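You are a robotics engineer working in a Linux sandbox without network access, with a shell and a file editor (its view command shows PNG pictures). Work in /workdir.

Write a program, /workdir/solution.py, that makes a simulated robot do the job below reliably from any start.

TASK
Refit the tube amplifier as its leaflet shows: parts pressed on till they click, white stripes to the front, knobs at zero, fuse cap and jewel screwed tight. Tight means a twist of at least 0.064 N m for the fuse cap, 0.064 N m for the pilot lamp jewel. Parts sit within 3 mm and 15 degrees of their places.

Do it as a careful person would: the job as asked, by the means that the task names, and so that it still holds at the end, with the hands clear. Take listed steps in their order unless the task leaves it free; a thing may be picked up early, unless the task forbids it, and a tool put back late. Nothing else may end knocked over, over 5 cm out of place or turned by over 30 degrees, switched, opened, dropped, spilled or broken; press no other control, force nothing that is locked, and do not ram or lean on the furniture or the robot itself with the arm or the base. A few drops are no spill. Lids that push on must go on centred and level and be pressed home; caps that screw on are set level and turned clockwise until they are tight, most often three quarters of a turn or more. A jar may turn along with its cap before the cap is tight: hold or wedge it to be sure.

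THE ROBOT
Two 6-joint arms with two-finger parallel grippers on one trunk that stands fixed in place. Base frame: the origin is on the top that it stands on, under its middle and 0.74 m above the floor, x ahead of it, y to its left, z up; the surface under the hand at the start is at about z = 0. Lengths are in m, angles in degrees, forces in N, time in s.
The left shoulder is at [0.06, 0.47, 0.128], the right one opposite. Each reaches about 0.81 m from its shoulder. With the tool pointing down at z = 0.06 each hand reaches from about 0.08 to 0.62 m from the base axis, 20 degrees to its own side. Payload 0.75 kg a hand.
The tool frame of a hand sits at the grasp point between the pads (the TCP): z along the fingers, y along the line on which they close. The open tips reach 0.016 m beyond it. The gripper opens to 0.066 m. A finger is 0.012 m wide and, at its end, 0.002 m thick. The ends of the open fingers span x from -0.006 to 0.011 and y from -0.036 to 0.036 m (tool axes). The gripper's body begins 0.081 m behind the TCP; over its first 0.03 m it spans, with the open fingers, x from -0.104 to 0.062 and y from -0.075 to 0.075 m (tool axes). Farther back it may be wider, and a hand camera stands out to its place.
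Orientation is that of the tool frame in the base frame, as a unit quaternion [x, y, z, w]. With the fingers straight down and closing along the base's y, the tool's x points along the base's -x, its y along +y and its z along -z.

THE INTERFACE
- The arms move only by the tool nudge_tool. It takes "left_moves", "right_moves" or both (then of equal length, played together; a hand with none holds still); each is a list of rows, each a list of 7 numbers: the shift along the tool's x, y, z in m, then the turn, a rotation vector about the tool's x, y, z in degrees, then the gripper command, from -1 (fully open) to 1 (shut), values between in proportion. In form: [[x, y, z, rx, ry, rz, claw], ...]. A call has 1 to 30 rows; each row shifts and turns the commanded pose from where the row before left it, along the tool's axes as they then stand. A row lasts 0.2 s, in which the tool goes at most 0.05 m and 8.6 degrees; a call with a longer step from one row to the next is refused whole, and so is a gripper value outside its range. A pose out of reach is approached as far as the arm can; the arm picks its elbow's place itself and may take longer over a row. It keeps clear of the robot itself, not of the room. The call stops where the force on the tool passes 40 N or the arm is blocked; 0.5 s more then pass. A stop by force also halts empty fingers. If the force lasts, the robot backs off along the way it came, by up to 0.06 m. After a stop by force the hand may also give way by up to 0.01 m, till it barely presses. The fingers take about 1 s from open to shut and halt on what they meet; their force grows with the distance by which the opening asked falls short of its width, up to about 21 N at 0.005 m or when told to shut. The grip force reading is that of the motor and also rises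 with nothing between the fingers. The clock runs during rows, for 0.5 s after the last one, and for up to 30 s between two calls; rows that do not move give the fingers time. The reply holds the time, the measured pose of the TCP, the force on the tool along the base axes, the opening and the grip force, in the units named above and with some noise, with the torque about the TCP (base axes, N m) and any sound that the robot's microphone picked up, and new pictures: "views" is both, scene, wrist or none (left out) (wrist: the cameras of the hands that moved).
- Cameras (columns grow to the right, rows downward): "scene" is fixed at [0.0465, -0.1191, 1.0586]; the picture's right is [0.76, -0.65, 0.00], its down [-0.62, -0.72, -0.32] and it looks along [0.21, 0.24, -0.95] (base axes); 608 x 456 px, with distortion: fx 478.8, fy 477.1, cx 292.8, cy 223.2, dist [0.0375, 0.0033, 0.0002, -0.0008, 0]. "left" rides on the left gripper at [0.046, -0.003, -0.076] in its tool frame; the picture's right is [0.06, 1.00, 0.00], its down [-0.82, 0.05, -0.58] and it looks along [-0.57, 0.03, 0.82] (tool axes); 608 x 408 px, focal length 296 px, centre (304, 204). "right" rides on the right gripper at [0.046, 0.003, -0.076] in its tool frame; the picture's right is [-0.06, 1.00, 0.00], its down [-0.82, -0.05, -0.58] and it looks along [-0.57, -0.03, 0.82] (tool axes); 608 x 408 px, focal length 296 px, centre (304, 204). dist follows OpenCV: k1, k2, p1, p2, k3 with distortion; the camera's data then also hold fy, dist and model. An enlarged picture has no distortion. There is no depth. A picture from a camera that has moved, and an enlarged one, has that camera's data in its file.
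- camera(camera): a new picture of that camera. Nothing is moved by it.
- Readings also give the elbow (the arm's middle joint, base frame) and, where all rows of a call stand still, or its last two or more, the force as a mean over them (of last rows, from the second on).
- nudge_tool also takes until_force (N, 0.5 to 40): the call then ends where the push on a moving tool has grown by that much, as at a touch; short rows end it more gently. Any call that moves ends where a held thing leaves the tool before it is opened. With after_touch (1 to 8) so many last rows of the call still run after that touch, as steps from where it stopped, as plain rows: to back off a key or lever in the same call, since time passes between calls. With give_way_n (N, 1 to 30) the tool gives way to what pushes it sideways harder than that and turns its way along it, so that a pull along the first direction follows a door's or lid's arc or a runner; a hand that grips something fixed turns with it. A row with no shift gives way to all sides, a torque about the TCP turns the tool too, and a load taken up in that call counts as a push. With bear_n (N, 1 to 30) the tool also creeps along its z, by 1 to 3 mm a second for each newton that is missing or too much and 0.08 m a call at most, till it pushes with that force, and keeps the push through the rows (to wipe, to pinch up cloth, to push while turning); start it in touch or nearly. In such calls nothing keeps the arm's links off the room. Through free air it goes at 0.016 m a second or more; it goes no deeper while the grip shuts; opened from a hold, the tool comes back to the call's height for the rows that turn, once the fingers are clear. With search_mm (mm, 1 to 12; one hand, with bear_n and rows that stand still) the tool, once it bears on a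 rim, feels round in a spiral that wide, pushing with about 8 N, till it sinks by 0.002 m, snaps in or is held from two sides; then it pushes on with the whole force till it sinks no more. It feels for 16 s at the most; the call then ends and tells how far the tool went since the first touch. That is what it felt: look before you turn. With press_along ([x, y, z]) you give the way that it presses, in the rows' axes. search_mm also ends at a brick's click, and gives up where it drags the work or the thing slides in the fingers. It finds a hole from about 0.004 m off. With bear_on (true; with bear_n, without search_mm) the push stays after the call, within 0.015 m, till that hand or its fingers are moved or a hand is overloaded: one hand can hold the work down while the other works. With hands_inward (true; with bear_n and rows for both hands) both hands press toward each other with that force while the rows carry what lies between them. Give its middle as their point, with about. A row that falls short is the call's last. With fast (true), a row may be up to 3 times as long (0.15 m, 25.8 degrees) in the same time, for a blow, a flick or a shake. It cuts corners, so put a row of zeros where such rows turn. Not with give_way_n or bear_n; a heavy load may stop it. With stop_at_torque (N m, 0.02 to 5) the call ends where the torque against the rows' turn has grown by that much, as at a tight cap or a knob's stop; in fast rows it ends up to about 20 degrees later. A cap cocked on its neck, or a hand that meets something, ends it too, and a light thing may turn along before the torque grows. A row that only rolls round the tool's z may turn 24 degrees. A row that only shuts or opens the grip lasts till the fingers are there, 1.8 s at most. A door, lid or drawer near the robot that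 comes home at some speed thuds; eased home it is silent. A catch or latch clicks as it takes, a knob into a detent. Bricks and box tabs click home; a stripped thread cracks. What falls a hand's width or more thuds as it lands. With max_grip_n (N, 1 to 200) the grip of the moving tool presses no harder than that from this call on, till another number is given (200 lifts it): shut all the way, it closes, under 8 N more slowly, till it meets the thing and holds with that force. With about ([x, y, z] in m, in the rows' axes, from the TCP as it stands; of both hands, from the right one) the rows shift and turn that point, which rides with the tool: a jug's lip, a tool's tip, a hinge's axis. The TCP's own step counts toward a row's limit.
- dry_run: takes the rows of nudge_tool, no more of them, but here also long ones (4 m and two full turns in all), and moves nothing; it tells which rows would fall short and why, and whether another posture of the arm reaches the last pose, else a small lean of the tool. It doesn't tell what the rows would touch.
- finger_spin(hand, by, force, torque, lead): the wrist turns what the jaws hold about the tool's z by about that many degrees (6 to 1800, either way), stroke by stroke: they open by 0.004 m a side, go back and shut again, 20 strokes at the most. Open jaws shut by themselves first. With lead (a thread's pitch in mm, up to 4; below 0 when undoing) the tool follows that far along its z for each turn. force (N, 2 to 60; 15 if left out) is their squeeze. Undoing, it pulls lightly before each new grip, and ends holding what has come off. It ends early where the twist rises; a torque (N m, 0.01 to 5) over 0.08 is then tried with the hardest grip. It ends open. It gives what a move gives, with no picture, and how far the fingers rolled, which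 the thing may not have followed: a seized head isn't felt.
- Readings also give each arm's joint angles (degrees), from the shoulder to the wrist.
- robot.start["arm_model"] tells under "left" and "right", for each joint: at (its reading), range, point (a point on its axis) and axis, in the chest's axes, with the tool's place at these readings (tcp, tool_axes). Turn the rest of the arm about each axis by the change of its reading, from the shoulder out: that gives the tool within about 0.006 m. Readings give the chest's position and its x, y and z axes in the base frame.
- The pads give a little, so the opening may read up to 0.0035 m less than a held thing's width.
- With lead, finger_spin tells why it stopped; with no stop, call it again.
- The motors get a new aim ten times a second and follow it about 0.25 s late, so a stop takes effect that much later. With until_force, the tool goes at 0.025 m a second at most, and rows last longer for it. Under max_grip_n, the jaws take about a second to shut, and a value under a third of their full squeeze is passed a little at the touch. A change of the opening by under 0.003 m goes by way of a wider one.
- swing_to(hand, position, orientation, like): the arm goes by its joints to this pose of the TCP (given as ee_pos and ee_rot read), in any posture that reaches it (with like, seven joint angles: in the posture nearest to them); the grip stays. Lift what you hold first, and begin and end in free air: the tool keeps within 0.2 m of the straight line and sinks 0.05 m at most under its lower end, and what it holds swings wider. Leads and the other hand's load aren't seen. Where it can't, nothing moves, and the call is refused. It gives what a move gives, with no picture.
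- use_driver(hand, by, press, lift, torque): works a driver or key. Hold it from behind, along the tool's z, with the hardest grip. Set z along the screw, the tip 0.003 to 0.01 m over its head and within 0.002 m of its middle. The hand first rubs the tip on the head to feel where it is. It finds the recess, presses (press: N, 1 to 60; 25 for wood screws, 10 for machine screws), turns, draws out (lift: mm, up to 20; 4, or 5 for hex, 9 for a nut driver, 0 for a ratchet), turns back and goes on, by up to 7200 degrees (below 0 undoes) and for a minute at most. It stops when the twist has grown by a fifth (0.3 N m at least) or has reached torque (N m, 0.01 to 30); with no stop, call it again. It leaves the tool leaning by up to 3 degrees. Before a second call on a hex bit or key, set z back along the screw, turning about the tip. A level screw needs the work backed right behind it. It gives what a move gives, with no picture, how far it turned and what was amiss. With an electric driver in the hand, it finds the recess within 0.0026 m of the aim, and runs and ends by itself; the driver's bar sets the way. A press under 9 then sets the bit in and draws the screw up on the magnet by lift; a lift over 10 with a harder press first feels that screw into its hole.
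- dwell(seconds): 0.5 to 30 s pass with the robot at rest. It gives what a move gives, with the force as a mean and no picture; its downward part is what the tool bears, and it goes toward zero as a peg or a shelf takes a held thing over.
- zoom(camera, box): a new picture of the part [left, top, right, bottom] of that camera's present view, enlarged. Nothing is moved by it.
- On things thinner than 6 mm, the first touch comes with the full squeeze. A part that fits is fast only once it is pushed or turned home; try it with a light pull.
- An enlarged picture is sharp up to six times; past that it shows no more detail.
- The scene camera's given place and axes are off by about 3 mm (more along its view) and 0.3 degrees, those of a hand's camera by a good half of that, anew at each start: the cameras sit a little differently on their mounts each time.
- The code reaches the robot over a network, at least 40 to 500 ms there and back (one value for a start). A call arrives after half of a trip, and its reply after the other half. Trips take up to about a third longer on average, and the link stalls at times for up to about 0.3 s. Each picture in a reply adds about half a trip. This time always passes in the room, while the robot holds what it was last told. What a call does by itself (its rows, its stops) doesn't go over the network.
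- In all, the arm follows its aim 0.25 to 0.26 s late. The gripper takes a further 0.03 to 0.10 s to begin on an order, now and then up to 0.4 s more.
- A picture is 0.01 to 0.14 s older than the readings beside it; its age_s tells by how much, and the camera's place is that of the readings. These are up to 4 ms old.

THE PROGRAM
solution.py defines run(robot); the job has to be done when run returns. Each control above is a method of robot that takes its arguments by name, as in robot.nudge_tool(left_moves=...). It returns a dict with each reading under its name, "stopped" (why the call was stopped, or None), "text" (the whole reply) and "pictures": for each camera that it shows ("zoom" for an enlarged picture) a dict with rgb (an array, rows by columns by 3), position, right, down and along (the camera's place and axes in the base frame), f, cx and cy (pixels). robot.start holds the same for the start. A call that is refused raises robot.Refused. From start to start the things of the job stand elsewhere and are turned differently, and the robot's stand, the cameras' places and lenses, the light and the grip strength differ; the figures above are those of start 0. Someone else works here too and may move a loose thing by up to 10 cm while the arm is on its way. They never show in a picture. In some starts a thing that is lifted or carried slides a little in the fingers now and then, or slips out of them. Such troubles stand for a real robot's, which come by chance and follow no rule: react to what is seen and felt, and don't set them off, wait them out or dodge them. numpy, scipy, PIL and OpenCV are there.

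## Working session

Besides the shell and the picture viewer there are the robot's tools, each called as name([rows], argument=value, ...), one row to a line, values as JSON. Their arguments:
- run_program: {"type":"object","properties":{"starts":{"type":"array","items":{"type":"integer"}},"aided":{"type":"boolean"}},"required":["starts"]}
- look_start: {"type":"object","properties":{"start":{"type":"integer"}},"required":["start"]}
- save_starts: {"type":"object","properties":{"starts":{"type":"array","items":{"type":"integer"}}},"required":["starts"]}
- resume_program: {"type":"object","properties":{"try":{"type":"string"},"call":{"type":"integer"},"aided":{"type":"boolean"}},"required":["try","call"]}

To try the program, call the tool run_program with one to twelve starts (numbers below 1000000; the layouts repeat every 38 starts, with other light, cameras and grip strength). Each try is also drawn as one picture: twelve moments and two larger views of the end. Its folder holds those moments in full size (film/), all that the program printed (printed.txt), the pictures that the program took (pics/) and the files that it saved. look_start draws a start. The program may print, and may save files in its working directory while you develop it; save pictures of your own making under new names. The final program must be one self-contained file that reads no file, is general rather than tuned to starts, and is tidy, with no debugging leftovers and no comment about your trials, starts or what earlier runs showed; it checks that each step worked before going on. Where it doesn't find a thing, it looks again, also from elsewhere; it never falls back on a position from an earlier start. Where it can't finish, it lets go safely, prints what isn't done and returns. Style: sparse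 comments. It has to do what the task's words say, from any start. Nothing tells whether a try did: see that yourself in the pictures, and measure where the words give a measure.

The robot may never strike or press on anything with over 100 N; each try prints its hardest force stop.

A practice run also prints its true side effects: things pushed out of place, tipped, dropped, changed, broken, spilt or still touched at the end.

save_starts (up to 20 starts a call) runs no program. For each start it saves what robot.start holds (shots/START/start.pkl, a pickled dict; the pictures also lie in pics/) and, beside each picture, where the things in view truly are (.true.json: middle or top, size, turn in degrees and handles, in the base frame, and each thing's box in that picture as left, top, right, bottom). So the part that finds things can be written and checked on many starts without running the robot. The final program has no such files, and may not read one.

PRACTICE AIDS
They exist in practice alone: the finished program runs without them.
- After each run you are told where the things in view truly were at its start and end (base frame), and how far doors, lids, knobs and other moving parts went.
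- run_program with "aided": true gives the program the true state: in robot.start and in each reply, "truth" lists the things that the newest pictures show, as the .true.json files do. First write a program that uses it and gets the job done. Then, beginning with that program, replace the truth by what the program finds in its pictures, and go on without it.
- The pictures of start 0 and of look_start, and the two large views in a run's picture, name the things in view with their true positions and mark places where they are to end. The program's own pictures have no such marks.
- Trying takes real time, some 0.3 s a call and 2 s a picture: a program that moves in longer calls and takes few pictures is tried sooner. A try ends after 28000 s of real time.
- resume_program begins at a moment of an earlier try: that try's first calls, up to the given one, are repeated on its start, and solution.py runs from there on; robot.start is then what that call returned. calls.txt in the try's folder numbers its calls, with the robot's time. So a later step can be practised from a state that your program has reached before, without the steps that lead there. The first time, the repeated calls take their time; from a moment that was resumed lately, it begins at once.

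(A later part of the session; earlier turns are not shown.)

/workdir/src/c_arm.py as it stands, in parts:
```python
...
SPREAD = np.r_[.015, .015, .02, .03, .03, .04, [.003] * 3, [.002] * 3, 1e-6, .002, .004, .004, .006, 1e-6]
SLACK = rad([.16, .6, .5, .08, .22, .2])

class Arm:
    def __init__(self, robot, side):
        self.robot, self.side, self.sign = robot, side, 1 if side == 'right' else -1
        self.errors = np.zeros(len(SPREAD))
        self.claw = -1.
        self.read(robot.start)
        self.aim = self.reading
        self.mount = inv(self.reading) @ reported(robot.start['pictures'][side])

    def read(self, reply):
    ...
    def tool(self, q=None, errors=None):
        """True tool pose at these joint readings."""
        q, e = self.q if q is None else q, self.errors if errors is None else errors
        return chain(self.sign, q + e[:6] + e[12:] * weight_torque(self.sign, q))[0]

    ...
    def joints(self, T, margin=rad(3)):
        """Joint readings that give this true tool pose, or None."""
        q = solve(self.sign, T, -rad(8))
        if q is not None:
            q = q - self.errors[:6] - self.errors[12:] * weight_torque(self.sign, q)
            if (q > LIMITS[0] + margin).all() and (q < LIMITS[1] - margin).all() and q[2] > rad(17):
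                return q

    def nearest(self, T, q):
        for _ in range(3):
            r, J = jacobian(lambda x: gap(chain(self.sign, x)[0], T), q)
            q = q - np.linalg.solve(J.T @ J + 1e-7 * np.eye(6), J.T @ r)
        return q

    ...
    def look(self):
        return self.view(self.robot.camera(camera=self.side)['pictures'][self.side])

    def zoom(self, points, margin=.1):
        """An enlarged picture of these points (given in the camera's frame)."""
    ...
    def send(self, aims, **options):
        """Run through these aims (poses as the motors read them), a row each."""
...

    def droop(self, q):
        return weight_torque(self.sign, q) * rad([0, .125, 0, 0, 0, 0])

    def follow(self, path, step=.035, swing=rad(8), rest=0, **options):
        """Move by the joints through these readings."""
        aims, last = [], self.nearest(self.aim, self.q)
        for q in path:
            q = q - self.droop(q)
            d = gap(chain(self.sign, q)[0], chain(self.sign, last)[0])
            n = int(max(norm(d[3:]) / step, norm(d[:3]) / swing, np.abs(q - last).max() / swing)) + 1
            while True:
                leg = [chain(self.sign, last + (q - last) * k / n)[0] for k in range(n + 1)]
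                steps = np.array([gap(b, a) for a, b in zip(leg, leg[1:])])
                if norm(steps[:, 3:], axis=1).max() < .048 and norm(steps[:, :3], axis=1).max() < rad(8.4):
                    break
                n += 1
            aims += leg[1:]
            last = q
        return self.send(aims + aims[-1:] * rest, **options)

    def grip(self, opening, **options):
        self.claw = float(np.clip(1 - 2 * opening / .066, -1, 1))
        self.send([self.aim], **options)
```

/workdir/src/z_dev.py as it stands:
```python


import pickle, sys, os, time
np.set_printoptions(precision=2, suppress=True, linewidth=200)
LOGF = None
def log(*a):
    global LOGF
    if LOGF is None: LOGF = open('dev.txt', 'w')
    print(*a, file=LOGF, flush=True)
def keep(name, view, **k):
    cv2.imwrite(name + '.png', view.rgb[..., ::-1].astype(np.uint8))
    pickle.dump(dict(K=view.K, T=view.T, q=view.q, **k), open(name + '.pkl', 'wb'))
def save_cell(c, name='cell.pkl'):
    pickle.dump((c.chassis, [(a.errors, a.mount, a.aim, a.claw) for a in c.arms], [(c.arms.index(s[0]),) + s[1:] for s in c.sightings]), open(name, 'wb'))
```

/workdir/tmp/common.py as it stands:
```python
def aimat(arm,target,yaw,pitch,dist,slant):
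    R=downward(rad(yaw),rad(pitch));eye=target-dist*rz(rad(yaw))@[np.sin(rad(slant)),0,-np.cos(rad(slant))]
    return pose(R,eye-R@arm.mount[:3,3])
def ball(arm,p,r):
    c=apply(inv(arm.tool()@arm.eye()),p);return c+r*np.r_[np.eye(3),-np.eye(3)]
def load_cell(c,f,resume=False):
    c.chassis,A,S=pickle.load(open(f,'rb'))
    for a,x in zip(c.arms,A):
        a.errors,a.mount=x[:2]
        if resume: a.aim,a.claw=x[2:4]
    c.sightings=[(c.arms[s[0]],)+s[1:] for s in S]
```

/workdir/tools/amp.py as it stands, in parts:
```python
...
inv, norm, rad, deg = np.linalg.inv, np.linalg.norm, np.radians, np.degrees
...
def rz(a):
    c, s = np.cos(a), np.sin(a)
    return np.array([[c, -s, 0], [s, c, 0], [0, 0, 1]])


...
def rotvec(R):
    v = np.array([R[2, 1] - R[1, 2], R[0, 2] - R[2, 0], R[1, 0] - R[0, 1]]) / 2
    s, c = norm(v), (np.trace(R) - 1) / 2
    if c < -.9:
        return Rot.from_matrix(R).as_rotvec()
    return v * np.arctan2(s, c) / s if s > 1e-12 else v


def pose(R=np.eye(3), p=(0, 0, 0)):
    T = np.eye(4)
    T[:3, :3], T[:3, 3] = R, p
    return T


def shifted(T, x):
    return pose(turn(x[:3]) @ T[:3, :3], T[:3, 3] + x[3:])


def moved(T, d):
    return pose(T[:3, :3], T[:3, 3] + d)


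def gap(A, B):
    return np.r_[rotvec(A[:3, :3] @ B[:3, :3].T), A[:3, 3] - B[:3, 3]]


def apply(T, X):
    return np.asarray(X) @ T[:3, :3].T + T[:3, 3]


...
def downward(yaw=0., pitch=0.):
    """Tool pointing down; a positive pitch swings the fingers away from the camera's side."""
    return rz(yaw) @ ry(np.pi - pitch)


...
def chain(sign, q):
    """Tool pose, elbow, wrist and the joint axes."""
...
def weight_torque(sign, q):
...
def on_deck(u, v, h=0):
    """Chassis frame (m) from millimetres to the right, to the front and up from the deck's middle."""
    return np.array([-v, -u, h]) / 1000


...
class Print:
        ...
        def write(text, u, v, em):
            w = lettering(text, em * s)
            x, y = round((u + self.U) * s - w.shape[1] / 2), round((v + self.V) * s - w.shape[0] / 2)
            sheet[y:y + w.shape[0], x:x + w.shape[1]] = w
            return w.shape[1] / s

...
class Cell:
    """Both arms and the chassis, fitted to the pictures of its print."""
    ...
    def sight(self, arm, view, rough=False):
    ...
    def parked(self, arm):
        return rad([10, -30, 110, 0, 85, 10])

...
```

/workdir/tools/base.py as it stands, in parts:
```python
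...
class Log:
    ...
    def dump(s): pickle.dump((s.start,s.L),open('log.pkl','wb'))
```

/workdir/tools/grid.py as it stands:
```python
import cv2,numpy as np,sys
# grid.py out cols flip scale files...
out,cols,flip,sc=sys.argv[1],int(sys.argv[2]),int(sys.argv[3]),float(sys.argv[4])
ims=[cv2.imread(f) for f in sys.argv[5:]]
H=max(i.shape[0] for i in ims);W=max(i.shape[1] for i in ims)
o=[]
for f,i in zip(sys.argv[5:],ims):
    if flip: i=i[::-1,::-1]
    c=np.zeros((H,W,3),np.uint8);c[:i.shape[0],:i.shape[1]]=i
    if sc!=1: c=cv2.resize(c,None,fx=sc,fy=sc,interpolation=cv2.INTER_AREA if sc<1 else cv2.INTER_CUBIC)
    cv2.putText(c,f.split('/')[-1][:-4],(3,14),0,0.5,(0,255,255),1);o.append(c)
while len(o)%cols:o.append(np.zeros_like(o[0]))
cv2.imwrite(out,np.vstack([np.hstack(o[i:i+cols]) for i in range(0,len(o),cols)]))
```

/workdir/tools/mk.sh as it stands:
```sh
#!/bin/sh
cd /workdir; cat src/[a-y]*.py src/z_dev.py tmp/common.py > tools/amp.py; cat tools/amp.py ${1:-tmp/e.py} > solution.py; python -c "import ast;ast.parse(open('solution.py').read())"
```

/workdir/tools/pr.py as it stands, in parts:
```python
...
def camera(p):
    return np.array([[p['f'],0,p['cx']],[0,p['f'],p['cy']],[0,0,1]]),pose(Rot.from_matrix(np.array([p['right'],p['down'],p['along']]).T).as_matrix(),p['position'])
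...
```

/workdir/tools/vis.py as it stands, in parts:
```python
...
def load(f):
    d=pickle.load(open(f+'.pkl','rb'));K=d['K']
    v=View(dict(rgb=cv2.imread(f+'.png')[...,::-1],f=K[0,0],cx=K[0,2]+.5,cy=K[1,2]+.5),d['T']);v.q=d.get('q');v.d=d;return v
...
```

```bash
cd /workdir && python - <<'E'
s=open('src/c_arm.py').read()
i=s.index('    def droop(self, q):')
s=s[:i]+'''    def droop(self, q):
        return weight_torque(self.sign, q) * rad([0, .125, 0, 0, 0, 0])

    def between(self, a, b, step):
        """Poses from joint angles a to b, a row apart."""
        d = gap(chain(self.sign, b)[0], chain(self.sign, a)[0])
        n = int(max(norm(d[3:]) / step, np.abs(b - a).max() / rad(8))) + 1
        while True:
            leg = [chain(self.sign, a + (b - a) * k / n)[0] for k in range(n + 1)]
            steps = np.array([gap(y, x) for x, y in zip(leg, leg[1:])])
            if norm(steps[:, 3:], axis=1).max() < .048 and norm(steps[:, :3], axis=1).max() < rad(8.4):
                return leg[1:]
            n += 1

    def follow(self, path, step=.035, rest=0, free=True, **options):
        """Move through these joint readings, leading each joint by its friction."""
        aims, last, aimed = [], self.q, self.nearest(self.aim, self.q)
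        start, lead, run = self.q, aimed - self.q + self.droop(self.q) - self.bias, np.zeros(6)
        for q in path:
            d = q - last
            going = np.abs(d) > rad(.02)
            run = np.where(going, np.where(d * run > 0, run + d, d), run)
            turned = np.where(going, np.sign(d) * SLACK, lead)
            if (np.abs(turned - lead) > SLACK).any():
                aimed, before = aimed + (turned - lead) * .8, aimed
                aims += self.between(before, aimed, .035)
            lead, last, before = turned, q, aimed
            aimed = q + lead + self.bias - self.droop(q)
            aims += self.between(before, aimed, step)
        done = self.send(aims + aims[-1:] * rest, **options)
        if done and free:
            slid = (np.abs(run) > rad(.15)) & (np.abs(self.q - start) > rad(.08))
            self.bias = self.bias + np.where(slid, .7, 0) * (last - self.q)
            offset = aimed - self.q + self.droop(self.q)
            self.bias = np.clip(self.bias, offset - 1.4 * SLACK, offset + 1.4 * SLACK)
        return done

    def line(self, T, step=.01, start=None, **options):
        """Move the tool straight to this true pose."""
        start = self.tool() if start is None else start
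        d = gap(T, start)
        n = int(max(norm(d[3:]) / .02, norm(d[:3]) / rad(8))) + 1
        return self.follow([self.joints(shifted(start, d * k / n), -rad(2)) for k in range(1, n + 1)], step, **options)

    def grip(self, opening, **options):
        self.claw = float(np.clip(1 - 2 * opening / .066, -1, 1))
        self.send([self.aim], **options)
'''
s=s.replace("        self.claw = -1.\n","        self.claw, self.bias = -1., np.zeros(6)\n")
s=s.replace("SLACK = rad([.16, .6, .5, .08, .22, .2])","SLACK = rad([.13, .62, .2, .07, .16, .17])")
open('src/c_arm.py','w').write(s)
s=open('src/z_dev.py').read()
s=s.replace("a.aim, a.claw)","a.aim, a.claw, a.bias)")
open('src/z_dev.py','w').write(s)
s=open('tmp/common.py').read()
s=s.replace("a.aim,a.claw=x[2:4]","a.aim,a.claw,a.bias=x[2:5]")
s+='''
DATA=[]
def state(a,tag,T=None):
    r=a.reply;g=lambda k:np.array(r[a.side+'_'+k])
    DATA.append((tag,a.sign,a.q.copy(),a.nearest(a.aim,a.q),g('wrist_force'),g('torque'),a.width))
    extra=[l for l in r['text'].split('\\n') if not any(l.startswith(k) for k in ('t:','left_','right_','chest'))]
    log(tag,'t%.1f'%r['t'],'p',a.tool()[:3,3]*1000,'' if T is None else 'err %s %s'%(deg(gap(a.tool(),T)[:3]),gap(a.tool(),T)[3:]*1000),'F',g('wrist_force'),'w%.1f'%(a.width*1000),g('gripper_force'),r['stopped'] or '',' '.join(extra)[:300])
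'''
open('tmp/common.py','w').write(s)
E
cat > tmp/e.py <<'E'
def run(robot):
    c=Cell(robot);load_cell(c,'/workdir/runs/008_start15/cell.pkl');L,R=c.arms
    for a in c.arms:a.follow([c.parked(a)])
    log(c.chassis)
    a=L;p=np.array([.459,.387,.085]);stripe=rad(-158)
    T=pose(downward(rad(-10)),p)
    a.follow([a.joints(moved(T,[0,0,.08]))],rest=2);state(a,'above',moved(T,[0,0,.08]))
    a.grip(.05)
    a.line(moved(T,[0,0,.05]),rest=2);state(a,'near',moved(T,[0,0,.05]));keep('near',a.look())
    a.line(T,rest=2);state(a,'down',T)
    for i in range(3):
        a.line(T,rest=2);state(a,'fix',T)
    keep('pre',a.look())
    a.grip(0);state(a,'grip',T);log(a.reply['text']);keep('held',a.look())
    G=inv(a.tool())@pose(rz(stripe),[p[0],p[1],.006])
    a.line(moved(T,[0,0,.03]),.004,rest=2);state(a,'lift',moved(T,[0,0,.03]))
    a.line(moved(T,[0,0,.12]),rest=2);state(a,'lift',moved(T,[0,0,.12]));keep('lifted',a.look())
    # show to the other camera
    P=np.array([.2,.08,.2]);T2=pose(downward(rad(-60)),P);a.follow([a.joints(T2)],rest=2);state(a,'show',T2)
    for k,(yaw,pitch,slant) in enumerate([(80,60,90),(60,70,105)]):
        tgt=apply(a.tool()@G,[0,0,.05]);q=R.joints(aimat(R,tgt,yaw,pitch,.22,slant));log(q)
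        if q is None: continue
        R.follow([q],rest=4);keep('side%d'%k,R.zoom(ball(R,tgt,.06)),P=a.tool()@G,H=a.tool())
        t2=apply(a.tool()@G,[0,0,.012]);keep('foot%d'%k,R.zoom(ball(R,t2,.02)),P=a.tool()@G,H=a.tool())
    R.follow([c.parked(R)])
    S=c.chassis@pose(rz(np.pi),on_deck(-112,-55.8,15.7))
    T3=moved(S,[0,0,.06])@inv(G);a.follow([a.joints(T3)],rest=2);state(a,'over',T3)
    T3=moved(S,[0,0,.012])@inv(G);a.line(T3,rest=2);state(a,'hover',T3)
    for i in range(3):
        a.line(T3,rest=2);state(a,'fix',T3)
    v=a.look();keep('hover',v,P=a.tool()@G,H=a.tool());Tc=c.sight(a,v);log(None if Tc is None else gap(c.chassis@Tc,v.T)*[57,57,57,1e3,1e3,1e3])
    save_cell(c);pickle.dump((G,S,DATA),open('g.pkl','wb'))
E
tools/mk.sh
```

```text
(no output)
```

run_program(starts=[15])

```text
start 15: the program ran to its end; ended at 35 s after 24 calls; force stops 0; side effects: amp power0 is still touched; picture: runs/011_start15/film.png
truly, at the start (base frame, m): cartridge fuse middle [0.295, 0.277, 0.02], turned 90.0 degrees; power tube middle [0.457, 0.383, 0.057], turned -70.0 degrees; power tube middle [0.403, 0.277, 0.057], turned -125.0 degrees; rectifier tube middle [0.457, 0.277, 0.052], turned -40.0 degrees; filter capacitor middle [0.2, 0.337, 0.038], turned -40.0 degrees; filter capacitor middle [0.137, 0.345, 0.038], turned -157.0 degrees; preamp tube middle [0.403, 0.33, 0.042], turned -90.0 degrees; tube shield middle [0.489, -0.135, 0.032], turned -67.0 degrees; preamp tube middle [0.349, 0.383, 0.042], turned -50.0 degrees; tube shield middle [0.485, 0.179, 0.032], turned -162.0 degrees; preamp tube middle [0.349, 0.277, 0.042], turned -10.0 degrees; tube shield middle [0.518, -0.063, 0.032], turned -58.0 degrees; amplifier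 knob middle [0.137, -0.058, 0.01], turned -145.0 degrees; amplifier knob middle [0.239, -0.114, 0.01], turned -75.0 degrees; amplifier knob middle [0.29, -0.117, 0.01], turned -92.0 degrees; amplifier knob middle [0.211, -0.186, 0.01], turned -119.0 degrees
truly, at the end (base frame, m): power tube middle [0.393, 0.18, 0.135], turned -91.0 degrees; power tube middle [0.402, 0.277, 0.057], turned -125.0 degrees; rectifier tube middle [0.456, 0.278, 0.052], turned -40.0 degrees; filter capacitor middle [0.2, 0.337, 0.038], turned -40.0 degrees; filter capacitor middle [0.137, 0.345, 0.038], turned -157.0 degrees; preamp tube middle [0.402, 0.33, 0.042], turned -90.0 degrees; tube shield middle [0.489, -0.135, 0.032], turned -67.0 degrees; preamp tube middle [0.348, 0.383, 0.042], turned -50.0 degrees; tube shield middle [0.485, 0.179, 0.032], turned -162.0 degrees; preamp tube middle [0.348, 0.277, 0.042], turned -10.0 degrees; tube shield middle [0.518, -0.063, 0.032], turned -58.0 degrees; amplifier knob middle [0.137, -0.058, 0.01], turned -145.0 degrees; amplifier knob middle [0.239, -0.114, 0.01], turned -75.0 degrees; amplifier knob middle [0.29, -0.117, 0.01], turned -92.0 degrees; amplifier knob middle [0.211, -0.186, 0.01], turned -119.0 degrees; amplifier knob middle [0.425, -0.15, 0.01], turned -94.0 degrees
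```

```bash
cd /workdir && R=runs/011_start15 && cat $R/dev.txt | cut -c1-200; tail -3 $R/calls.txt | cut -c1-200; python tools/grid.py tmp/a.png 3 1 1 $R/near.png $R/held.png $R/lifted.png $R/hover.png $R/side*.png $R/foot*.png
```

```text
[[ 1.   -0.01  0.    0.34]
 [ 0.01  1.    0.    0.07]
 [ 0.    0.    1.    0.06]
 [ 0.    0.    0.    1.  ]]
above t5.2 p [455.14 389.57 162.19] err [0.19 0.33 0.18] [-3.86  2.57 -2.81] F [-3.3  0.7 -0.5] w66.0 0.0  left joints allow a turn about the tool's z of: [180.0, -170.0]
near t8.1 p [463.72 386.86 137.69] err [-0.08 -0.33  0.04] [ 4.72 -0.14  2.69] F [ 0.1 -0.6  1.4] w50.0 0.0  left joints allow a turn about the tool's z of: [180.0, -170.0]
down t10.4 p [459.27 385.93  86.21] err [-0.04  0.08 -0.09] [ 0.27 -1.07  1.21] F [ 1.2 -0.7  0.9] w50.0 0.1  left joints allow a turn about the tool's z of: [180.0, -170.0]
fix t11.7 p [459.42 386.06  85.87] err [-0.   -0.01 -0.11] [ 0.42 -0.94  0.87] F [ 2.7 -0.5  0.8] w50.0 0.1  left joints allow a turn about the tool's z of: [180.0, -170.0]
fix t12.9 p [459.35 386.14  85.79] err [ 0.    0.01 -0.1 ] [ 0.35 -0.86  0.79] F [ 2.1 -0.4  0.1] w50.0 0.0  left joints allow a turn about the tool's z of: [180.0, -170.0]
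fix t14.1 p [458.81 386.47  84.24] err [-0.04 -0.08  0.07] [-0.19 -0.53 -0.76] F [ 2.6 -1.  -1.1] w50.0 0.1  left joints allow a turn about the tool's z of: [180.0, -170.0]
grip t15.3 p [458.39 386.61  83.6 ] err [ 0.   -0.02  0.06] [-0.61 -0.39 -1.4 ] F [ 2.8 -1.3 -0.4] w27.4 25.1  left joints allow a turn about the tool's z of: [180.0, -170.0]
t: 15.3
left_ee_pos: [0.4595, 0.381, 0.0853]
left_ee_rot: [0.055, 0.998, -0.015, 0.006]
left_wrist_force: [2.8, -1.3, -0.4]
left_mean force: [2.51, -0.75, 0.33]
left_torque: [-0.04, 0.06, 0.01]
left_width: 0.0274
left_gripper_force: 25.1
left_joint angles: [11.7, 14.1, 0.0, 99.4, 1.8, 65.6, 4.6]
left_elbow: [0.1879, 0.443, 0.405]
right_ee_pos: [0.302, -0.4271, 0.2783]
right_ee_rot: [0.0, 0.99, 0.025, 0.136]
right_wrist_force: [0.8, 1.0, 0.7]
right_mean force: [1.03, -0.22, 0.49]
right_torque: [0.01, 0.01, -0.01]
right_width: 0.066
right_gripper_force: 0.2
right_joint angles: [10.0, -31.1, 0.0, 110.6, 0.0, 84.6, 10.0]
right_elbow: [-0.042, -0.488, 0.4159]
left joints allow a turn about the tool's z of: [180.0, -170.0]
chest position: [-0.0001, -0.0, 0.1281]
chest axes: [[1.0, 0.0, 0.0], [0.0, 1.0, 0.0], [0.0, 0.0, 1.0]]
lift t18.2 p [457.49 388.06 109.88] err [0.16 0.69 0.12] [-1.51  1.06 -5.12] F [ 0.2  0.2 -2.8] w27.4 24.7  left joints allow a turn about the tool's z of: [180.0, -170.0]
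lift t21.2 p [459.22 389.72 203.53] err [ 0.11  0.   -0.2 ] [ 0.22  2.72 -1.47] F [ 0.7  0.3 -1.8] w27.4 25.5  left joints allow a turn about the tool's z of: [180.0, -170.0]
show t24.9 p [200.75  80.15 197.85] err [ 0.18 -0.58 -0.13] [ 0.75  0.15 -2.15] F [-1.2  2.  -0.1] w27.4 24.8  left joints allow a turn about the tool's z of: [180.0, -160.0]
None
None
over t28.4 p [396.23 181.72 211.36] err [-0.03 -0.09  0.06] [-0.33  0.58  2.06] F [-2.7  3.1 -1.8] w27.4 25.1  left joints allow a turn about the tool's z of: [180.0, -160.0]
hover t30.8 p [398.27 179.5  166.07] err [-0.43 -0.21 -0.12] [ 1.7  -1.64  4.77] F [1.1 1.  1.5] w27.4 25.0  left joints allow a turn about the tool's z of: [180.0, -160.0]
fix t32.1 p [395.64 181.39 159.02] err [-0.19  0.16 -0.09] [-0.92  0.26 -2.28] F [ 3.3 -3.   0.2] w27.4 25.5  left joints allow a turn about the tool's z of: [180.0, -160.0]
fix t33.5 p [395.13 182.68 159.22] err [0.2  0.27 0.37] [-1.43  1.54 -2.08] F [-2.6  2.1 -1.4] w27.4 25.2  left joints allow a turn about the tool's z of: [180.0, -160.0]
fix t34.9 p [396.5  182.38 162.17] err [ 0.2  -0.04  0.32] [-0.07  1.24  0.87] F [-2.8  1.1 -1.3] w27.4 24.7  left joints allow a turn about the tool's z of: [180.0, -160.0]
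[-0.12 -0.13 -0.02 -0.3   0.15  0.16]
22 33.5 s nudge_tool
23 34.9 s nudge_tool
24 34.9 s camera[ WARN:0@0.031] global loadsave.cpp:275 findDecoder imread_('runs/011_start15/side*.png'): can't open/read file: check file path/integrity
[ WARN:0@0.031] global loadsave.cpp:275 findDecoder imread_('runs/011_start15/foot*.png'): can't open/read file: check file path/integrity
Traceback (most recent call last):
  File "/workdir/tools/grid.py", line 5, in <module>
    H=max(i.shape[0] for i in ims);W=max(i.shape[1] for i in ims)
  File "/workdir/tools/grid.py", line 5, in <genexpr>
    H=max(i.shape[0] for i in ims);W=max(i.shape[1] for i in ims)
          ^^^^^^^
AttributeError: 'NoneType' object has no attribute 'shape'
```

View /workdir/tmp/a.png

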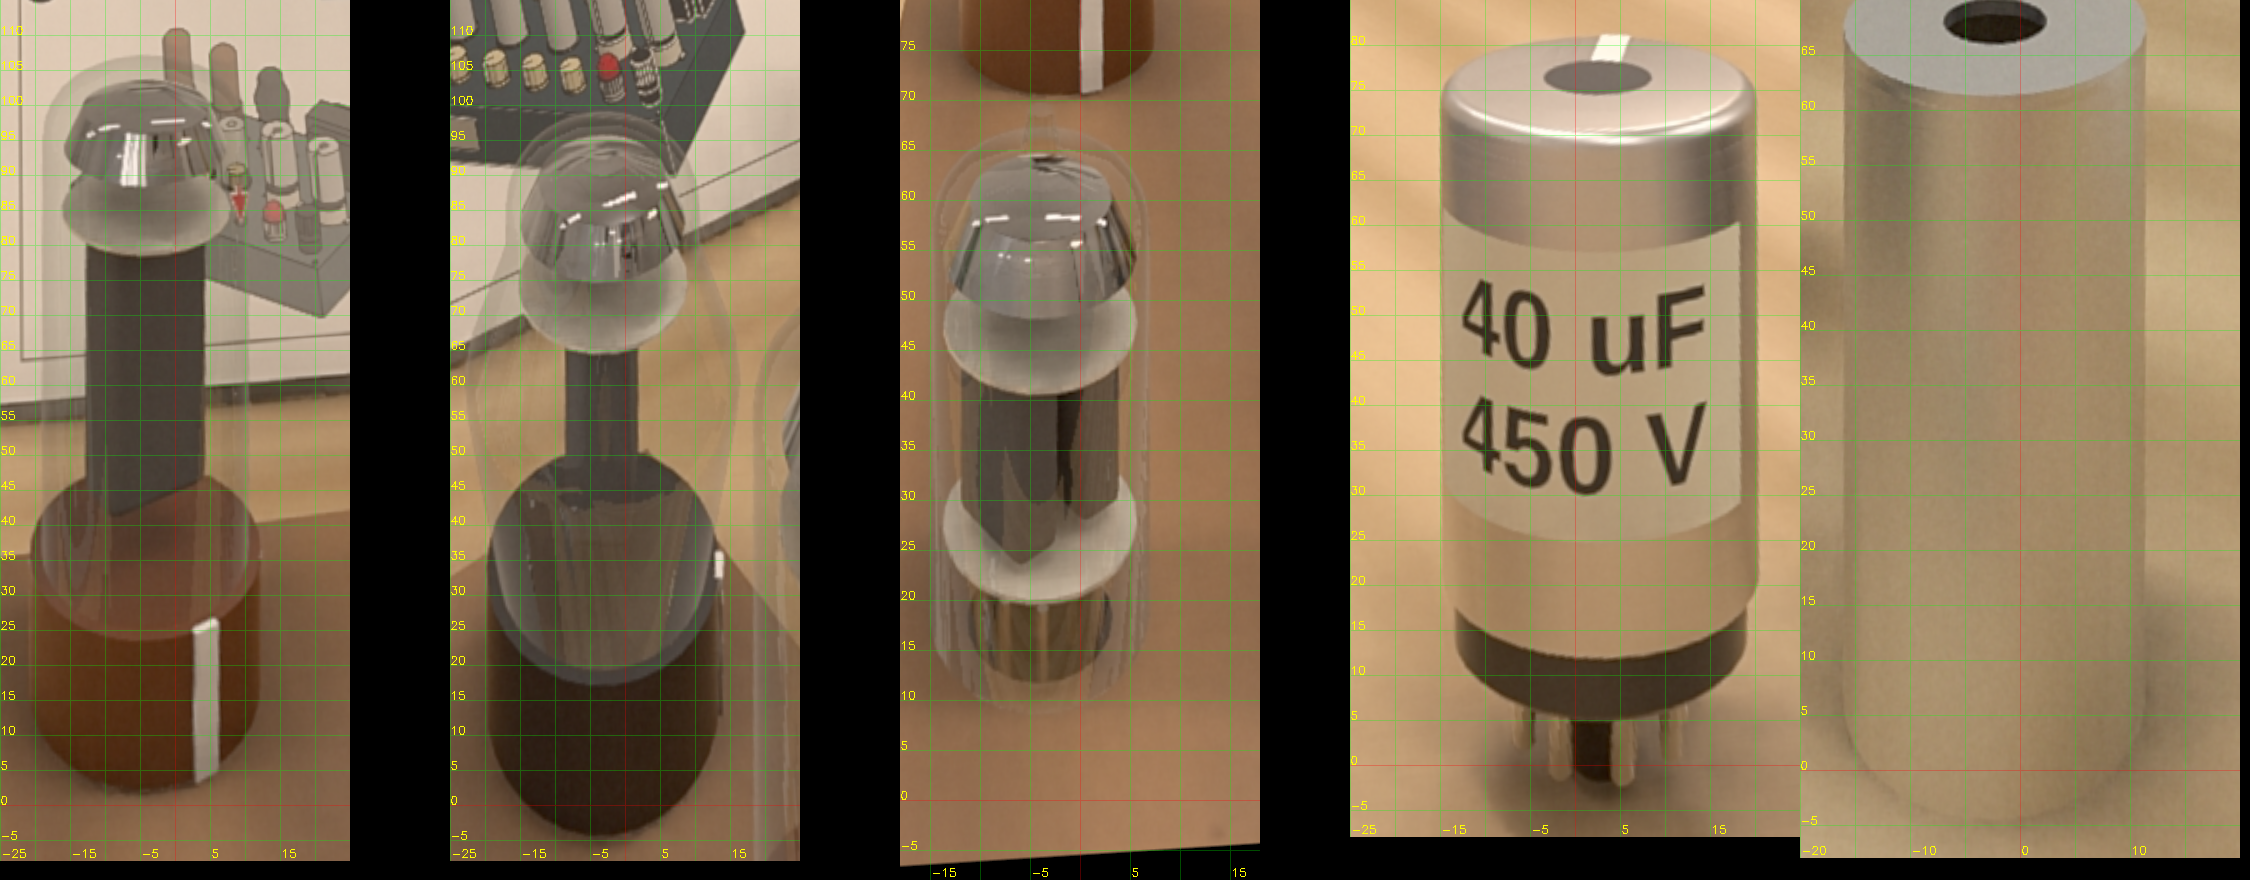

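```bash
cd /workdir && R=runs/011_start15 && python tools/grid.py tmp/a.png 2 1 1.3 $R/near.png $R/held.png $R/lifted.png $R/hover.png
```

```text
(no output)
```

View /workdir/tmp/a.png

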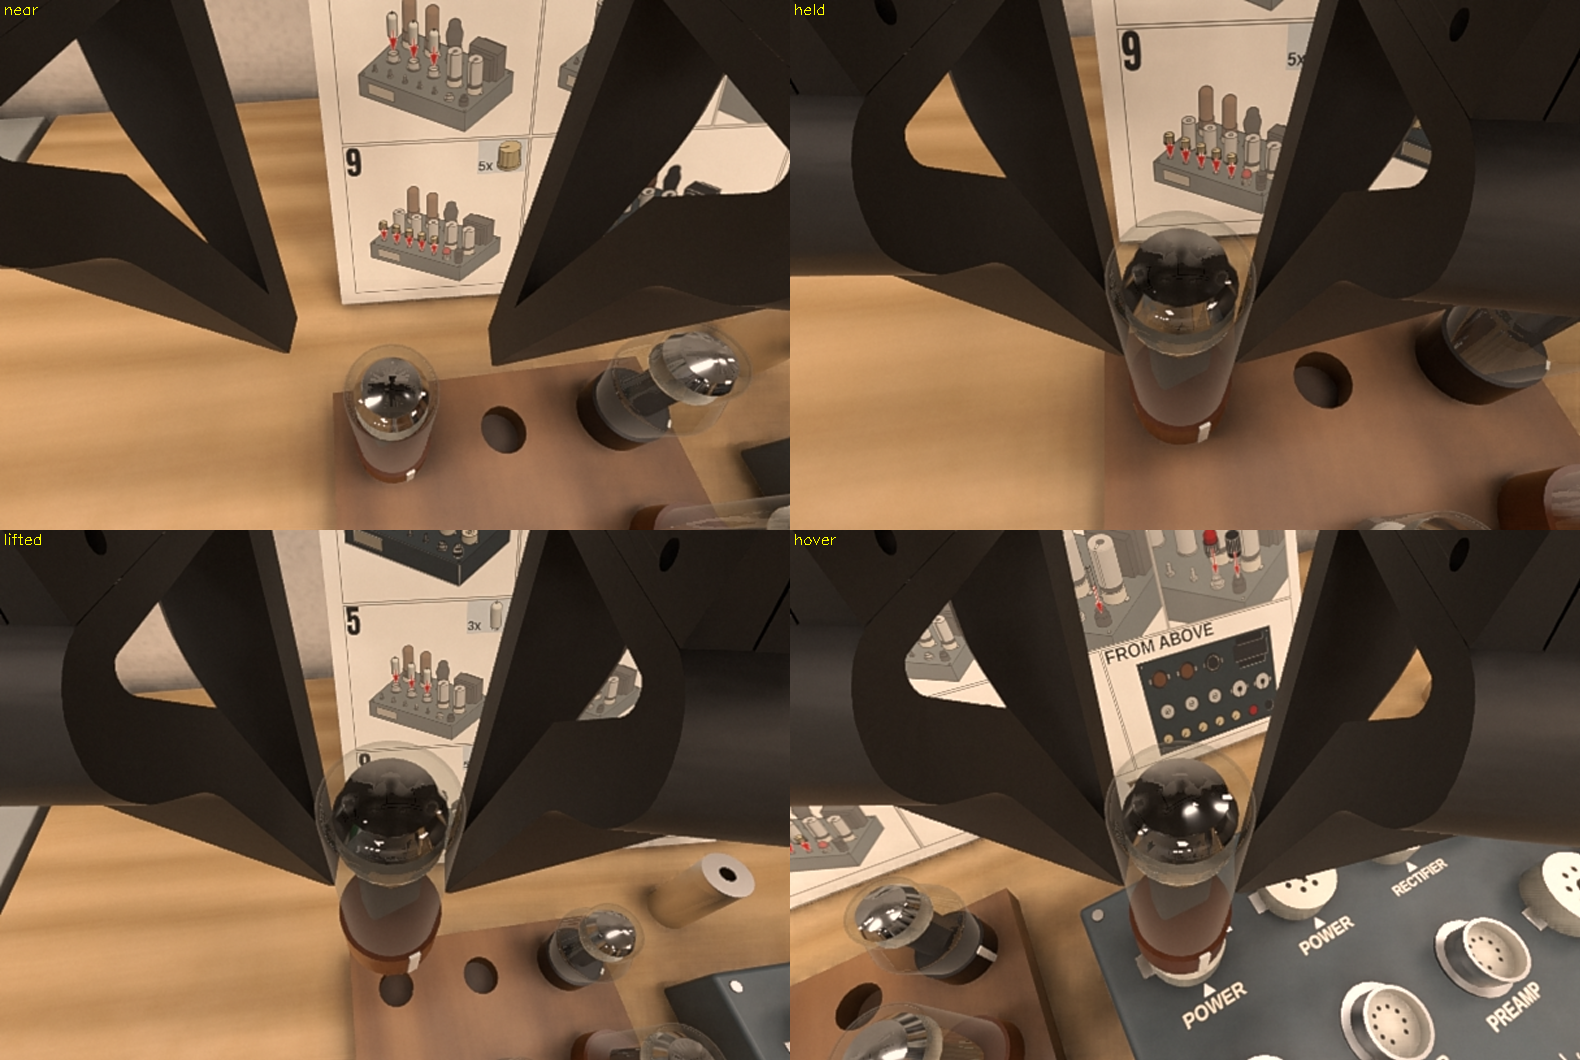

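```bash
cd /workdir && python - <<'E'
s=open('tmp/common.py').read()
s=s.replace("('t:','left_','right_','chest')","('t:','left_','right_','chest','left joints','right joints')")
s=s.replace("        if resume: a.aim","        if resume: a.aim")
s+='''
def resumed(robot,d):
    if 'left' not in robot.start.get('pictures',{}) or 'right' not in robot.start['pictures']:
        pics={k:robot.camera(camera=k)['pictures'][k] for k in ('left','right')}
        st=robot.dwell(seconds=.5);st['pictures']=pics;robot.start=st
    c=Cell(robot);load_cell(c,'/workdir/runs/%s/cell.pkl'%d,True);return c
'''
open('tmp/common.py','w').write(s)
E
cat > tmp/e.py <<'E'
def run(robot):
    c=resumed(robot,'011_start15');a,R=c.arms
    G,S,_=pickle.load(open('/workdir/runs/011_start15/g.pkl','rb'))
    T=S@inv(G)
    for z in [.006,.003,.003,.003,0,-.003,-.006,-.009,-.012,-.015,-.018,-.021,-.024,-.027,-.03,-.034,-.038]:
        a.line(moved(T,[0,0,z]),.002,rest=2,free=z>0,start=None if z>0 else moved(T,[0,0,z+.003])) if z>0 else a.send([moved(a.aim,[0,0,-.001*k]) for k in (1,2,3,3,3)])
        state(a,'z%.0f'%(z*1000),T)
    keep('in',a.look())
    a.grip(.05);state(a,'open',T);keep('open',a.look())
    a.line(moved(T,[0,0,.06]));keep('up',a.look())
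    pickle.dump(DATA,open('d.pkl','wb'))
E
tools/mk.sh
```

```text
(no output)
```

resume_program(try="runs/011_start15", call=24)

```text
start 15: the program ran to its end; ended at 68 s after 25 calls; force stops 0; side effects: none; picture: runs/012_start15/film.png
truly, at the start (base frame, m): cartridge fuse middle [0.295, 0.277, 0.02], turned 90.0 degrees; power tube middle [0.457, 0.383, 0.057], turned -70.0 degrees; power tube middle [0.403, 0.277, 0.057], turned -125.0 degrees; rectifier tube middle [0.457, 0.277, 0.052], turned -40.0 degrees; filter capacitor middle [0.2, 0.337, 0.038], turned -40.0 degrees; filter capacitor middle [0.137, 0.345, 0.038], turned -157.0 degrees; preamp tube middle [0.403, 0.33, 0.042], turned -90.0 degrees; tube shield middle [0.489, -0.135, 0.032], turned -67.0 degrees; preamp tube middle [0.349, 0.383, 0.042], turned -50.0 degrees; tube shield middle [0.485, 0.179, 0.032], turned -162.0 degrees; preamp tube middle [0.349, 0.277, 0.042], turned -10.0 degrees; tube shield middle [0.518, -0.063, 0.032], turned -58.0 degrees; amplifier knob middle [0.137, -0.058, 0.01], turned -145.0 degrees; amplifier knob middle [0.239, -0.114, 0.01], turned -75.0 degrees; amplifier knob middle [0.29, -0.117, 0.01], turned -92.0 degrees; amplifier knob middle [0.211, -0.186, 0.01], turned -119.0 degrees
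truly, at the end (base frame, m): power tube middle [0.397, 0.177, 0.108], turned -92.0 degrees; power tube middle [0.402, 0.277, 0.057], turned -125.0 degrees; rectifier tube middle [0.456, 0.278, 0.052], turned -40.0 degrees; filter capacitor middle [0.2, 0.337, 0.038], turned -40.0 degrees; filter capacitor middle [0.137, 0.345, 0.038], turned -157.0 degrees; preamp tube middle [0.402, 0.33, 0.042], turned -90.0 degrees; tube shield middle [0.489, -0.135, 0.032], turned -67.0 degrees; preamp tube middle [0.348, 0.383, 0.042], turned -50.0 degrees; tube shield middle [0.485, 0.179, 0.032], turned -162.0 degrees; preamp tube middle [0.348, 0.277, 0.042], turned -10.0 degrees; tube shield middle [0.518, -0.063, 0.032], turned -58.0 degrees; amplifier knob middle [0.137, -0.058, 0.01], turned -145.0 degrees; amplifier knob middle [0.239, -0.114, 0.01], turned -75.0 degrees; amplifier knob middle [0.29, -0.117, 0.01], turned -92.0 degrees; amplifier knob middle [0.211, -0.186, 0.01], turned -119.0 degrees; amplifier knob middle [0.425, -0.15, 0.01], turned -94.0 degrees
```

```bash
cd /workdir && R=runs/012_start15 && cat $R/dev.txt | cut -c1-200; python tools/grid.py tmp/a.png 3 1 1 $R/in.png $R/open.png $R/up.png
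```

```text
z6 t38.3 p [397.76 180.55 159.18] err [-0.29 -0.35 -0.12] [ 1.19 -0.58  9.88] F [-0.5  0.3  1.2] w27.4 24.8  
z3 t40.2 p [397.11 181.12 153.87] err [-0.2  -0.23 -0.24] [ 0.54 -0.01  4.57] F [ 0.9 -0.8  1.5] w27.4 25.2  
z3 t41.7 p [395.65 182.33 151.38] err [0.33 0.33 0.24] [-0.91  1.19  2.08] F [-1.  -0.2  0. ] w27.4 25.0  
z3 t43.3 p [395.82 182.03 151.89] err [0.21 0.22 0.01] [-0.75  0.89  2.59] F [ 0.3 -0.7 -2.5] w27.4 25.4  
z0 t44.8 p [396.58 181.15 152.45] err [-0.03 -0.07 -0.  ] [0.01 0.01 3.15] F [ 1.7 -1.3 -1.4] w27.4 24.8  
z-3 t46.4 p [398.56 179.6  151.94] err [-0.56 -0.66 -0.16] [ 1.99 -1.53  2.64] F [ 2.3 -2.5 -0.1] w27.4 24.7  
z-6 t48.0 p [397.78 180.38 148.27] err [-0.43 -0.57 -0.28] [ 1.22 -0.76 -1.03] F [ 2.2 -2.1  0.6] w27.4 25.0  
z-9 t49.5 p [398.02 180.07 147.19] err [-0.61 -0.73 -0.34] [ 1.45 -1.06 -2.11] F [ 3.  -2.2  0.3] w27.4 24.9  
z-12 t51.2 p [398.52 179.86 145.63] err [-0.71 -0.93 -0.35] [ 1.95 -1.27 -3.67] F [ 2.1 -1.6  1.5] w27.4 25.0  
z-15 t52.8 p [398.12 179.98 142.48] err [-0.75 -0.97 -0.37] [ 1.55 -1.15 -6.82] F [ 1.5  0.3 -0.9] w27.4 24.8  
z-18 t54.3 p [398.19 180.32 141.04] err [-0.77 -1.05 -0.36] [ 1.63 -0.81 -8.26] F [ 2.6 -1.   0.4] w27.4 25.2  
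z-21 t55.9 p [398.01 180.23 138.66] err [-0.81 -1.08 -0.38] [  1.44  -0.91 -10.64] F [1.  0.2 0.7] w27.4 24.9  
z-24 t57.5 p [398.38 180.18 137.66] err [-0.89 -1.18 -0.37] [  1.81  -0.96 -11.64] F [1.1 0.5 0.9] w27.4 25.4  
z-27 t59.0 p [398.51 180.21 136.  ] err [-0.93 -1.26 -0.38] [  1.95  -0.92 -13.3 ] F [0.3 1.1 4.1] w27.4 25.2  
z-30 t60.6 p [399.84 180.05 135.41] err [-1.17 -1.53 -0.32] [  3.27  -1.08 -13.89] F [1.3 0.  8.7] w27.4 25.1  heard: snap
z-34 t62.2 p [399.93 180.07 135.36] err [-1.28 -1.7  -0.28] [  3.36  -1.06 -13.94] F [-0.8  1.9 14.1] w27.4 25.1  
z-38 t63.7 p [399.91 180.06 135.44] err [-1.52 -1.95 -0.28] [  3.35  -1.07 -13.86] F [-2.5  3.8 16.5] w27.4 25.0  
open t64.8 p [398.71 179.29 126.86] err [-1.17 -1.51 -0.44] [  2.15  -1.85 -22.43] F [ 1.1 -0.6  1.1] w50.4 0.1  
```

View /workdir/tmp/a.png

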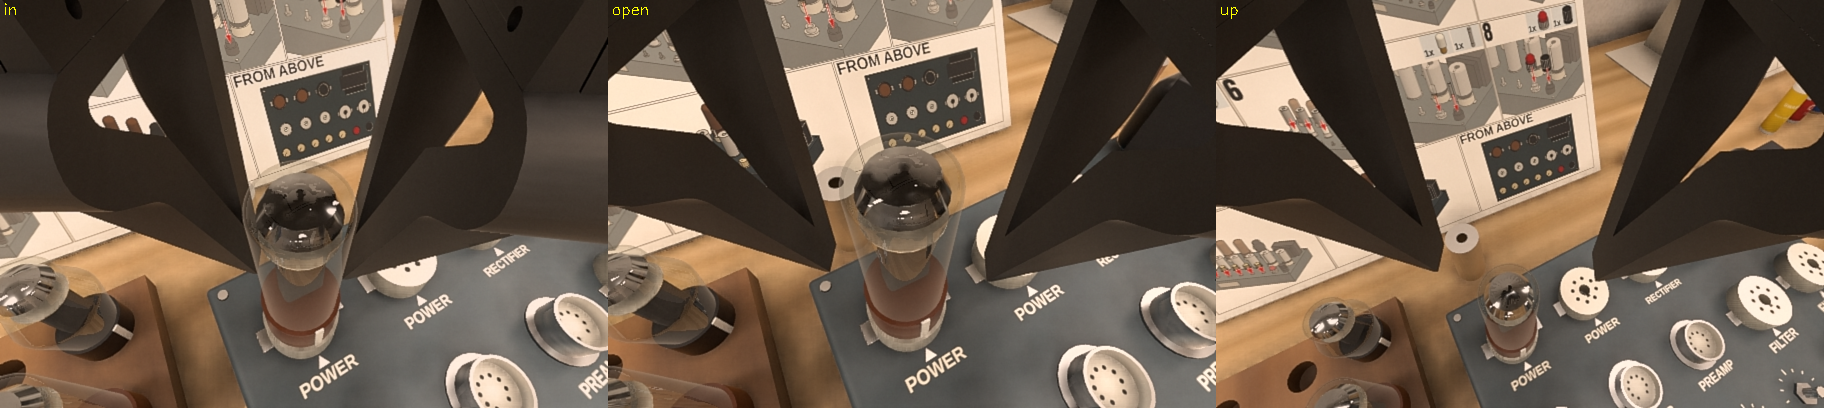

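```bash
cd /workdir && python - <<'E'
import pickle,numpy as np
for s in [0,1,2,3,15,16]:
    d=pickle.load(open(f'shots/{s}/start.pkl','rb'))
    print(s,d['left_ee_pos'],d['left_ee_rot'],d['left_joint angles'],'|',d['right_ee_pos'],d['right_ee_rot'],d['right_joint angles'])
E
cat > tmp/e.py <<'E'
def run(robot):
    c=Cell(robot);L,R=c.arms
    rng=np.random.default_rng(0);D=[]
    def both(qs,step):
        A=[a.between(a.nearest(a.aim,a.q),q,step) for a,q in zip(c.arms,qs)]
        n=max(map(len,A));A=[x+x[-1:]*(n-len(x)) for x in A]
        for i in range(0,n,30):
            kw={}
            for a,x in zip(c.arms,A):
                rows=[]
                for T in x[i:i+30]:
                    Dd=inv(a.aim)@T;rows.append([*map(float,Dd[:3,3]),*map(float,deg(rotvec(Dd[:3,:3]))),-1.]);a.aim=T
                kw[a.side+'_moves']=rows
            r=robot.nudge_tool(**kw)
            if r['stopped']: log(r['stopped'])
            for a in c.arms:a.read(r)
        return r
    def rec(tag,qs,r):
        for a,q in zip(c.arms,qs): D.append((tag,a.sign,q.copy(),a.q.copy(),np.array(r[a.side+'_wrist_force']),np.array(r[a.side+'_torque']),r['t']))
    rec(('start',0),[a.q for a in c.arms],robot.start)
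    for P,yaw in [([.36,.17,.2],-40),([.25,.3,.17],-20),([.42,.15,.22],30),([.2,.14,.16],-80)]:
        q0=[a.joints(pose(downward(rad(-a.sign*yaw)),np.array(P)*[1,-a.sign,1])) for a in c.arms]
        qs=[q.copy() for q in q0];rec(('big',0),qs,both(qs,.035))
        for i in range(36):
            amp=[1.5,.5,.25][i%3];step=[.002,.006,.02][(i//3)%3]
            if i%3==0:
                way=rng.choice([-1,1],6);way=np.where(np.abs(qs[0]-q0[0])>rad(2),-np.sign(qs[0]-q0[0]),way)
            d=way*rad(amp)*rng.uniform(.7,1.3,6)*[.6,1.3,1.2,.6,.8,.8]
            qs=[q+d for q in qs];rec((amp,step),qs,both(qs,step))
            if i%6==5: 
                r=robot.dwell(seconds=1.5)
                for a in c.arms:a.read(r)
                rec(('dwell',0),qs,r)
    pickle.dump(D,open('d.pkl','wb'))
E
tools/mk.sh
```

```text
0 [0.2863, 0.3049, 0.3587] [0.001, 1.0, 0.003, -0.005] [36.1, -9.4, 0.0, 74.8, 0.1, 115.3, 35.9] | [0.2868, -0.0356, 0.2754] [-0.002, 1.0, -0.007, -0.004] [62.4, 38.3, 0.0, 22.0, 0.1, 120.7, 62.2]
1 [0.3061, 0.1763, 0.2416] [0.002, 1.0, 0.005, -0.004] [50.0, 5.2, 0.0, 81.0, 0.0, 94.6, 49.8] | [0.3329, -0.117, 0.273] [-0.003, 1.0, -0.006, -0.005] [52.3, 20.6, 0.0, 52.9, 0.1, 107.3, 52.0]
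2 [0.3828, 0.2662, 0.2413] [0.001, 1.0, 0.004, -0.007] [32.3, 5.0, 0.0, 81.3, 0.1, 94.6, 32.1] | [0.342, -0.087, 0.2396] [-0.002, 1.0, -0.007, -0.005] [53.6, 26.5, 0.0, 50.1, 0.0, 104.4, 53.4]
3 [0.3167, 0.2727, 0.2924] [0.002, 1.0, 0.003, -0.006] [37.5, -5.1, 0.0, 83.6, 0.2, 102.3, 37.3] | [0.3449, -0.0753, 0.2399] [-0.003, 1.0, -0.006, -0.004] [54.2, 29.9, 0.0, 44.4, 0.1, 106.6, 53.8]
15 [0.3257, 0.4281, 0.2772] [0.001, 1.0, 0.003, -0.006] [9.1, -15.9, 0.0, 97.5, -0.1, 99.2, 9.0] | [0.3953, -0.4705, 0.2033] [-0.002, 1.0, -0.001, -0.007] [0.0, -3.8, 0.0, 99.2, -0.1, 85.4, -0.2]
16 [0.3632, 0.3812, 0.282] [0.001, 1.0, 0.003, -0.006] [16.4, -7.0, 0.0, 87.7, -0.1, 100.1, 16.2] | [0.3957, -0.4703, 0.2033] [0.001, 1.0, -0.001, -0.007] [0.0, -3.8, 0.0, 99.2, -0.1, 85.4, 0.1]
```

run_program(starts=[15,0])

```text
start 15: the program ran to its end; ended at 235 s after 172 calls; force stops 0; side effects: none; picture: runs/013_start15/film.png
truly, at the start (base frame, m): cartridge fuse middle [0.295, 0.277, 0.02], turned 90.0 degrees; power tube middle [0.457, 0.383, 0.057], turned -70.0 degrees; power tube middle [0.403, 0.277, 0.057], turned -125.0 degrees; rectifier tube middle [0.457, 0.277, 0.052], turned -40.0 degrees; filter capacitor middle [0.2, 0.337, 0.038], turned -40.0 degrees; filter capacitor middle [0.137, 0.345, 0.038], turned -157.0 degrees; preamp tube middle [0.403, 0.33, 0.042], turned -90.0 degrees; tube shield middle [0.489, -0.135, 0.032], turned -67.0 degrees; preamp tube middle [0.349, 0.383, 0.042], turned -50.0 degrees; tube shield middle [0.485, 0.179, 0.032], turned -162.0 degrees; preamp tube middle [0.349, 0.277, 0.042], turned -10.0 degrees; tube shield middle [0.518, -0.063, 0.032], turned -58.0 degrees; amplifier knob middle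 [0.137, -0.058, 0.01], turned -145.0 degrees; amplifier knob middle [0.239, -0.114, 0.01], turned -75.0 degrees; amplifier knob middle [0.29, -0.117, 0.01], turned -92.0 degrees; amplifier knob middle [0.211, -0.186, 0.01], turned -119.0 degrees
truly, at the end (base frame, m): cartridge fuse middle [0.295, 0.277, 0.02], turned 90.0 degrees; power tube middle [0.457, 0.383, 0.057], turned -70.0 degrees; power tube middle [0.403, 0.277, 0.057], turned -125.0 degrees; rectifier tube middle [0.457, 0.277, 0.052], turned -40.0 degrees; filter capacitor middle [0.2, 0.337, 0.038], turned -40.0 degrees; filter capacitor middle [0.137, 0.345, 0.038], turned -157.0 degrees; preamp tube middle [0.403, 0.33, 0.042], turned -90.0 degrees; tube shield middle [0.489, -0.135, 0.032], turned -67.0 degrees; preamp tube middle [0.349, 0.383, 0.042], turned -50.0 degrees; tube shield middle [0.485, 0.179, 0.032], turned -162.0 degrees; preamp tube middle [0.349, 0.277, 0.042], turned -10.0 degrees; tube shield middle [0.518, -0.063, 0.032], turned -58.0 degrees; amplifier knob middle [0.137, -0.058, 0.01], turned -145.0 degrees; amplifier knob middle [0.239, -0.114, 0.01], turned -75.0 degrees; amplifier knob middle [0.29, -0.117, 0.01], turned -92.0 degrees; amplifier knob middle [0.425, -0.15, 0.01], turned -94.0 degrees

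start 0: the program ran to its end; ended at 233 s after 172 calls; force stops 0; side effects: none; picture: runs/013_start0/film.png
truly, at the start (base frame, m): cartridge fuse middle [0.267, 0.302, 0.02], turned 87.0 degrees; power tube middle [0.433, 0.4, 0.057], turned -73.0 degrees; power tube middle [0.375, 0.297, 0.057], turned -128.0 degrees; rectifier tube middle [0.429, 0.294, 0.052], turned -43.0 degrees; filter capacitor middle [0.155, 0.165, 0.038], turned -108.0 degrees; filter capacitor middle [0.405, 0.491, 0.038], turned 41.0 degrees; preamp tube middle [0.377, 0.35, 0.042], turned -93.0 degrees; tube shield middle [0.211, -0.086, 0.032], turned 23.0 degrees; preamp tube middle [0.325, 0.405, 0.042], turned -53.0 degrees; tube shield middle [0.461, -0.187, 0.032], turned -125.0 degrees; preamp tube middle [0.321, 0.299, 0.042], turned -13.0 degrees; tube shield middle [0.502, -0.046, 0.032], turned 40.0 degrees; amplifier knob middle [0.259, -0.134, 0.01], turned -146.0 degrees; amplifier knob middle [0.14, -0.155, 0.01], turned -95.0 degrees; amplifier knob middle [0.315, -0.129, 0.01], turned -30.0 degrees; amplifier knob middle [0.331, -0.194, 0.01], turned -122.0 degrees
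truly, at the end (base frame, m): cartridge fuse middle [0.267, 0.302, 0.02], turned 87.0 degrees; power tube middle [0.433, 0.4, 0.057], turned -73.0 degrees; power tube middle [0.375, 0.297, 0.057], turned -128.0 degrees; rectifier tube middle [0.429, 0.294, 0.052], turned -43.0 degrees; filter capacitor middle [0.155, 0.165, 0.038], turned -108.0 degrees; filter capacitor middle [0.405, 0.491, 0.038], turned 41.0 degrees; preamp tube middle [0.377, 0.35, 0.042], turned -93.0 degrees; tube shield middle [0.211, -0.086, 0.032], turned 23.0 degrees; preamp tube middle [0.325, 0.405, 0.042], turned -53.0 degrees; tube shield middle [0.461, -0.187, 0.032], turned -125.0 degrees; preamp tube middle [0.321, 0.299, 0.042], turned -13.0 degrees; tube shield middle [0.502, -0.046, 0.032], turned 40.0 degrees; amplifier knob middle [0.259, -0.134, 0.01], turned -146.0 degrees; amplifier knob middle [0.14, -0.155, 0.01], turned -95.0 degrees; amplifier knob middle [0.315, -0.129, 0.01], turned -30.0 degrees; amplifier knob middle [0.331, -0.194, 0.01], turned -122.0 degrees
```

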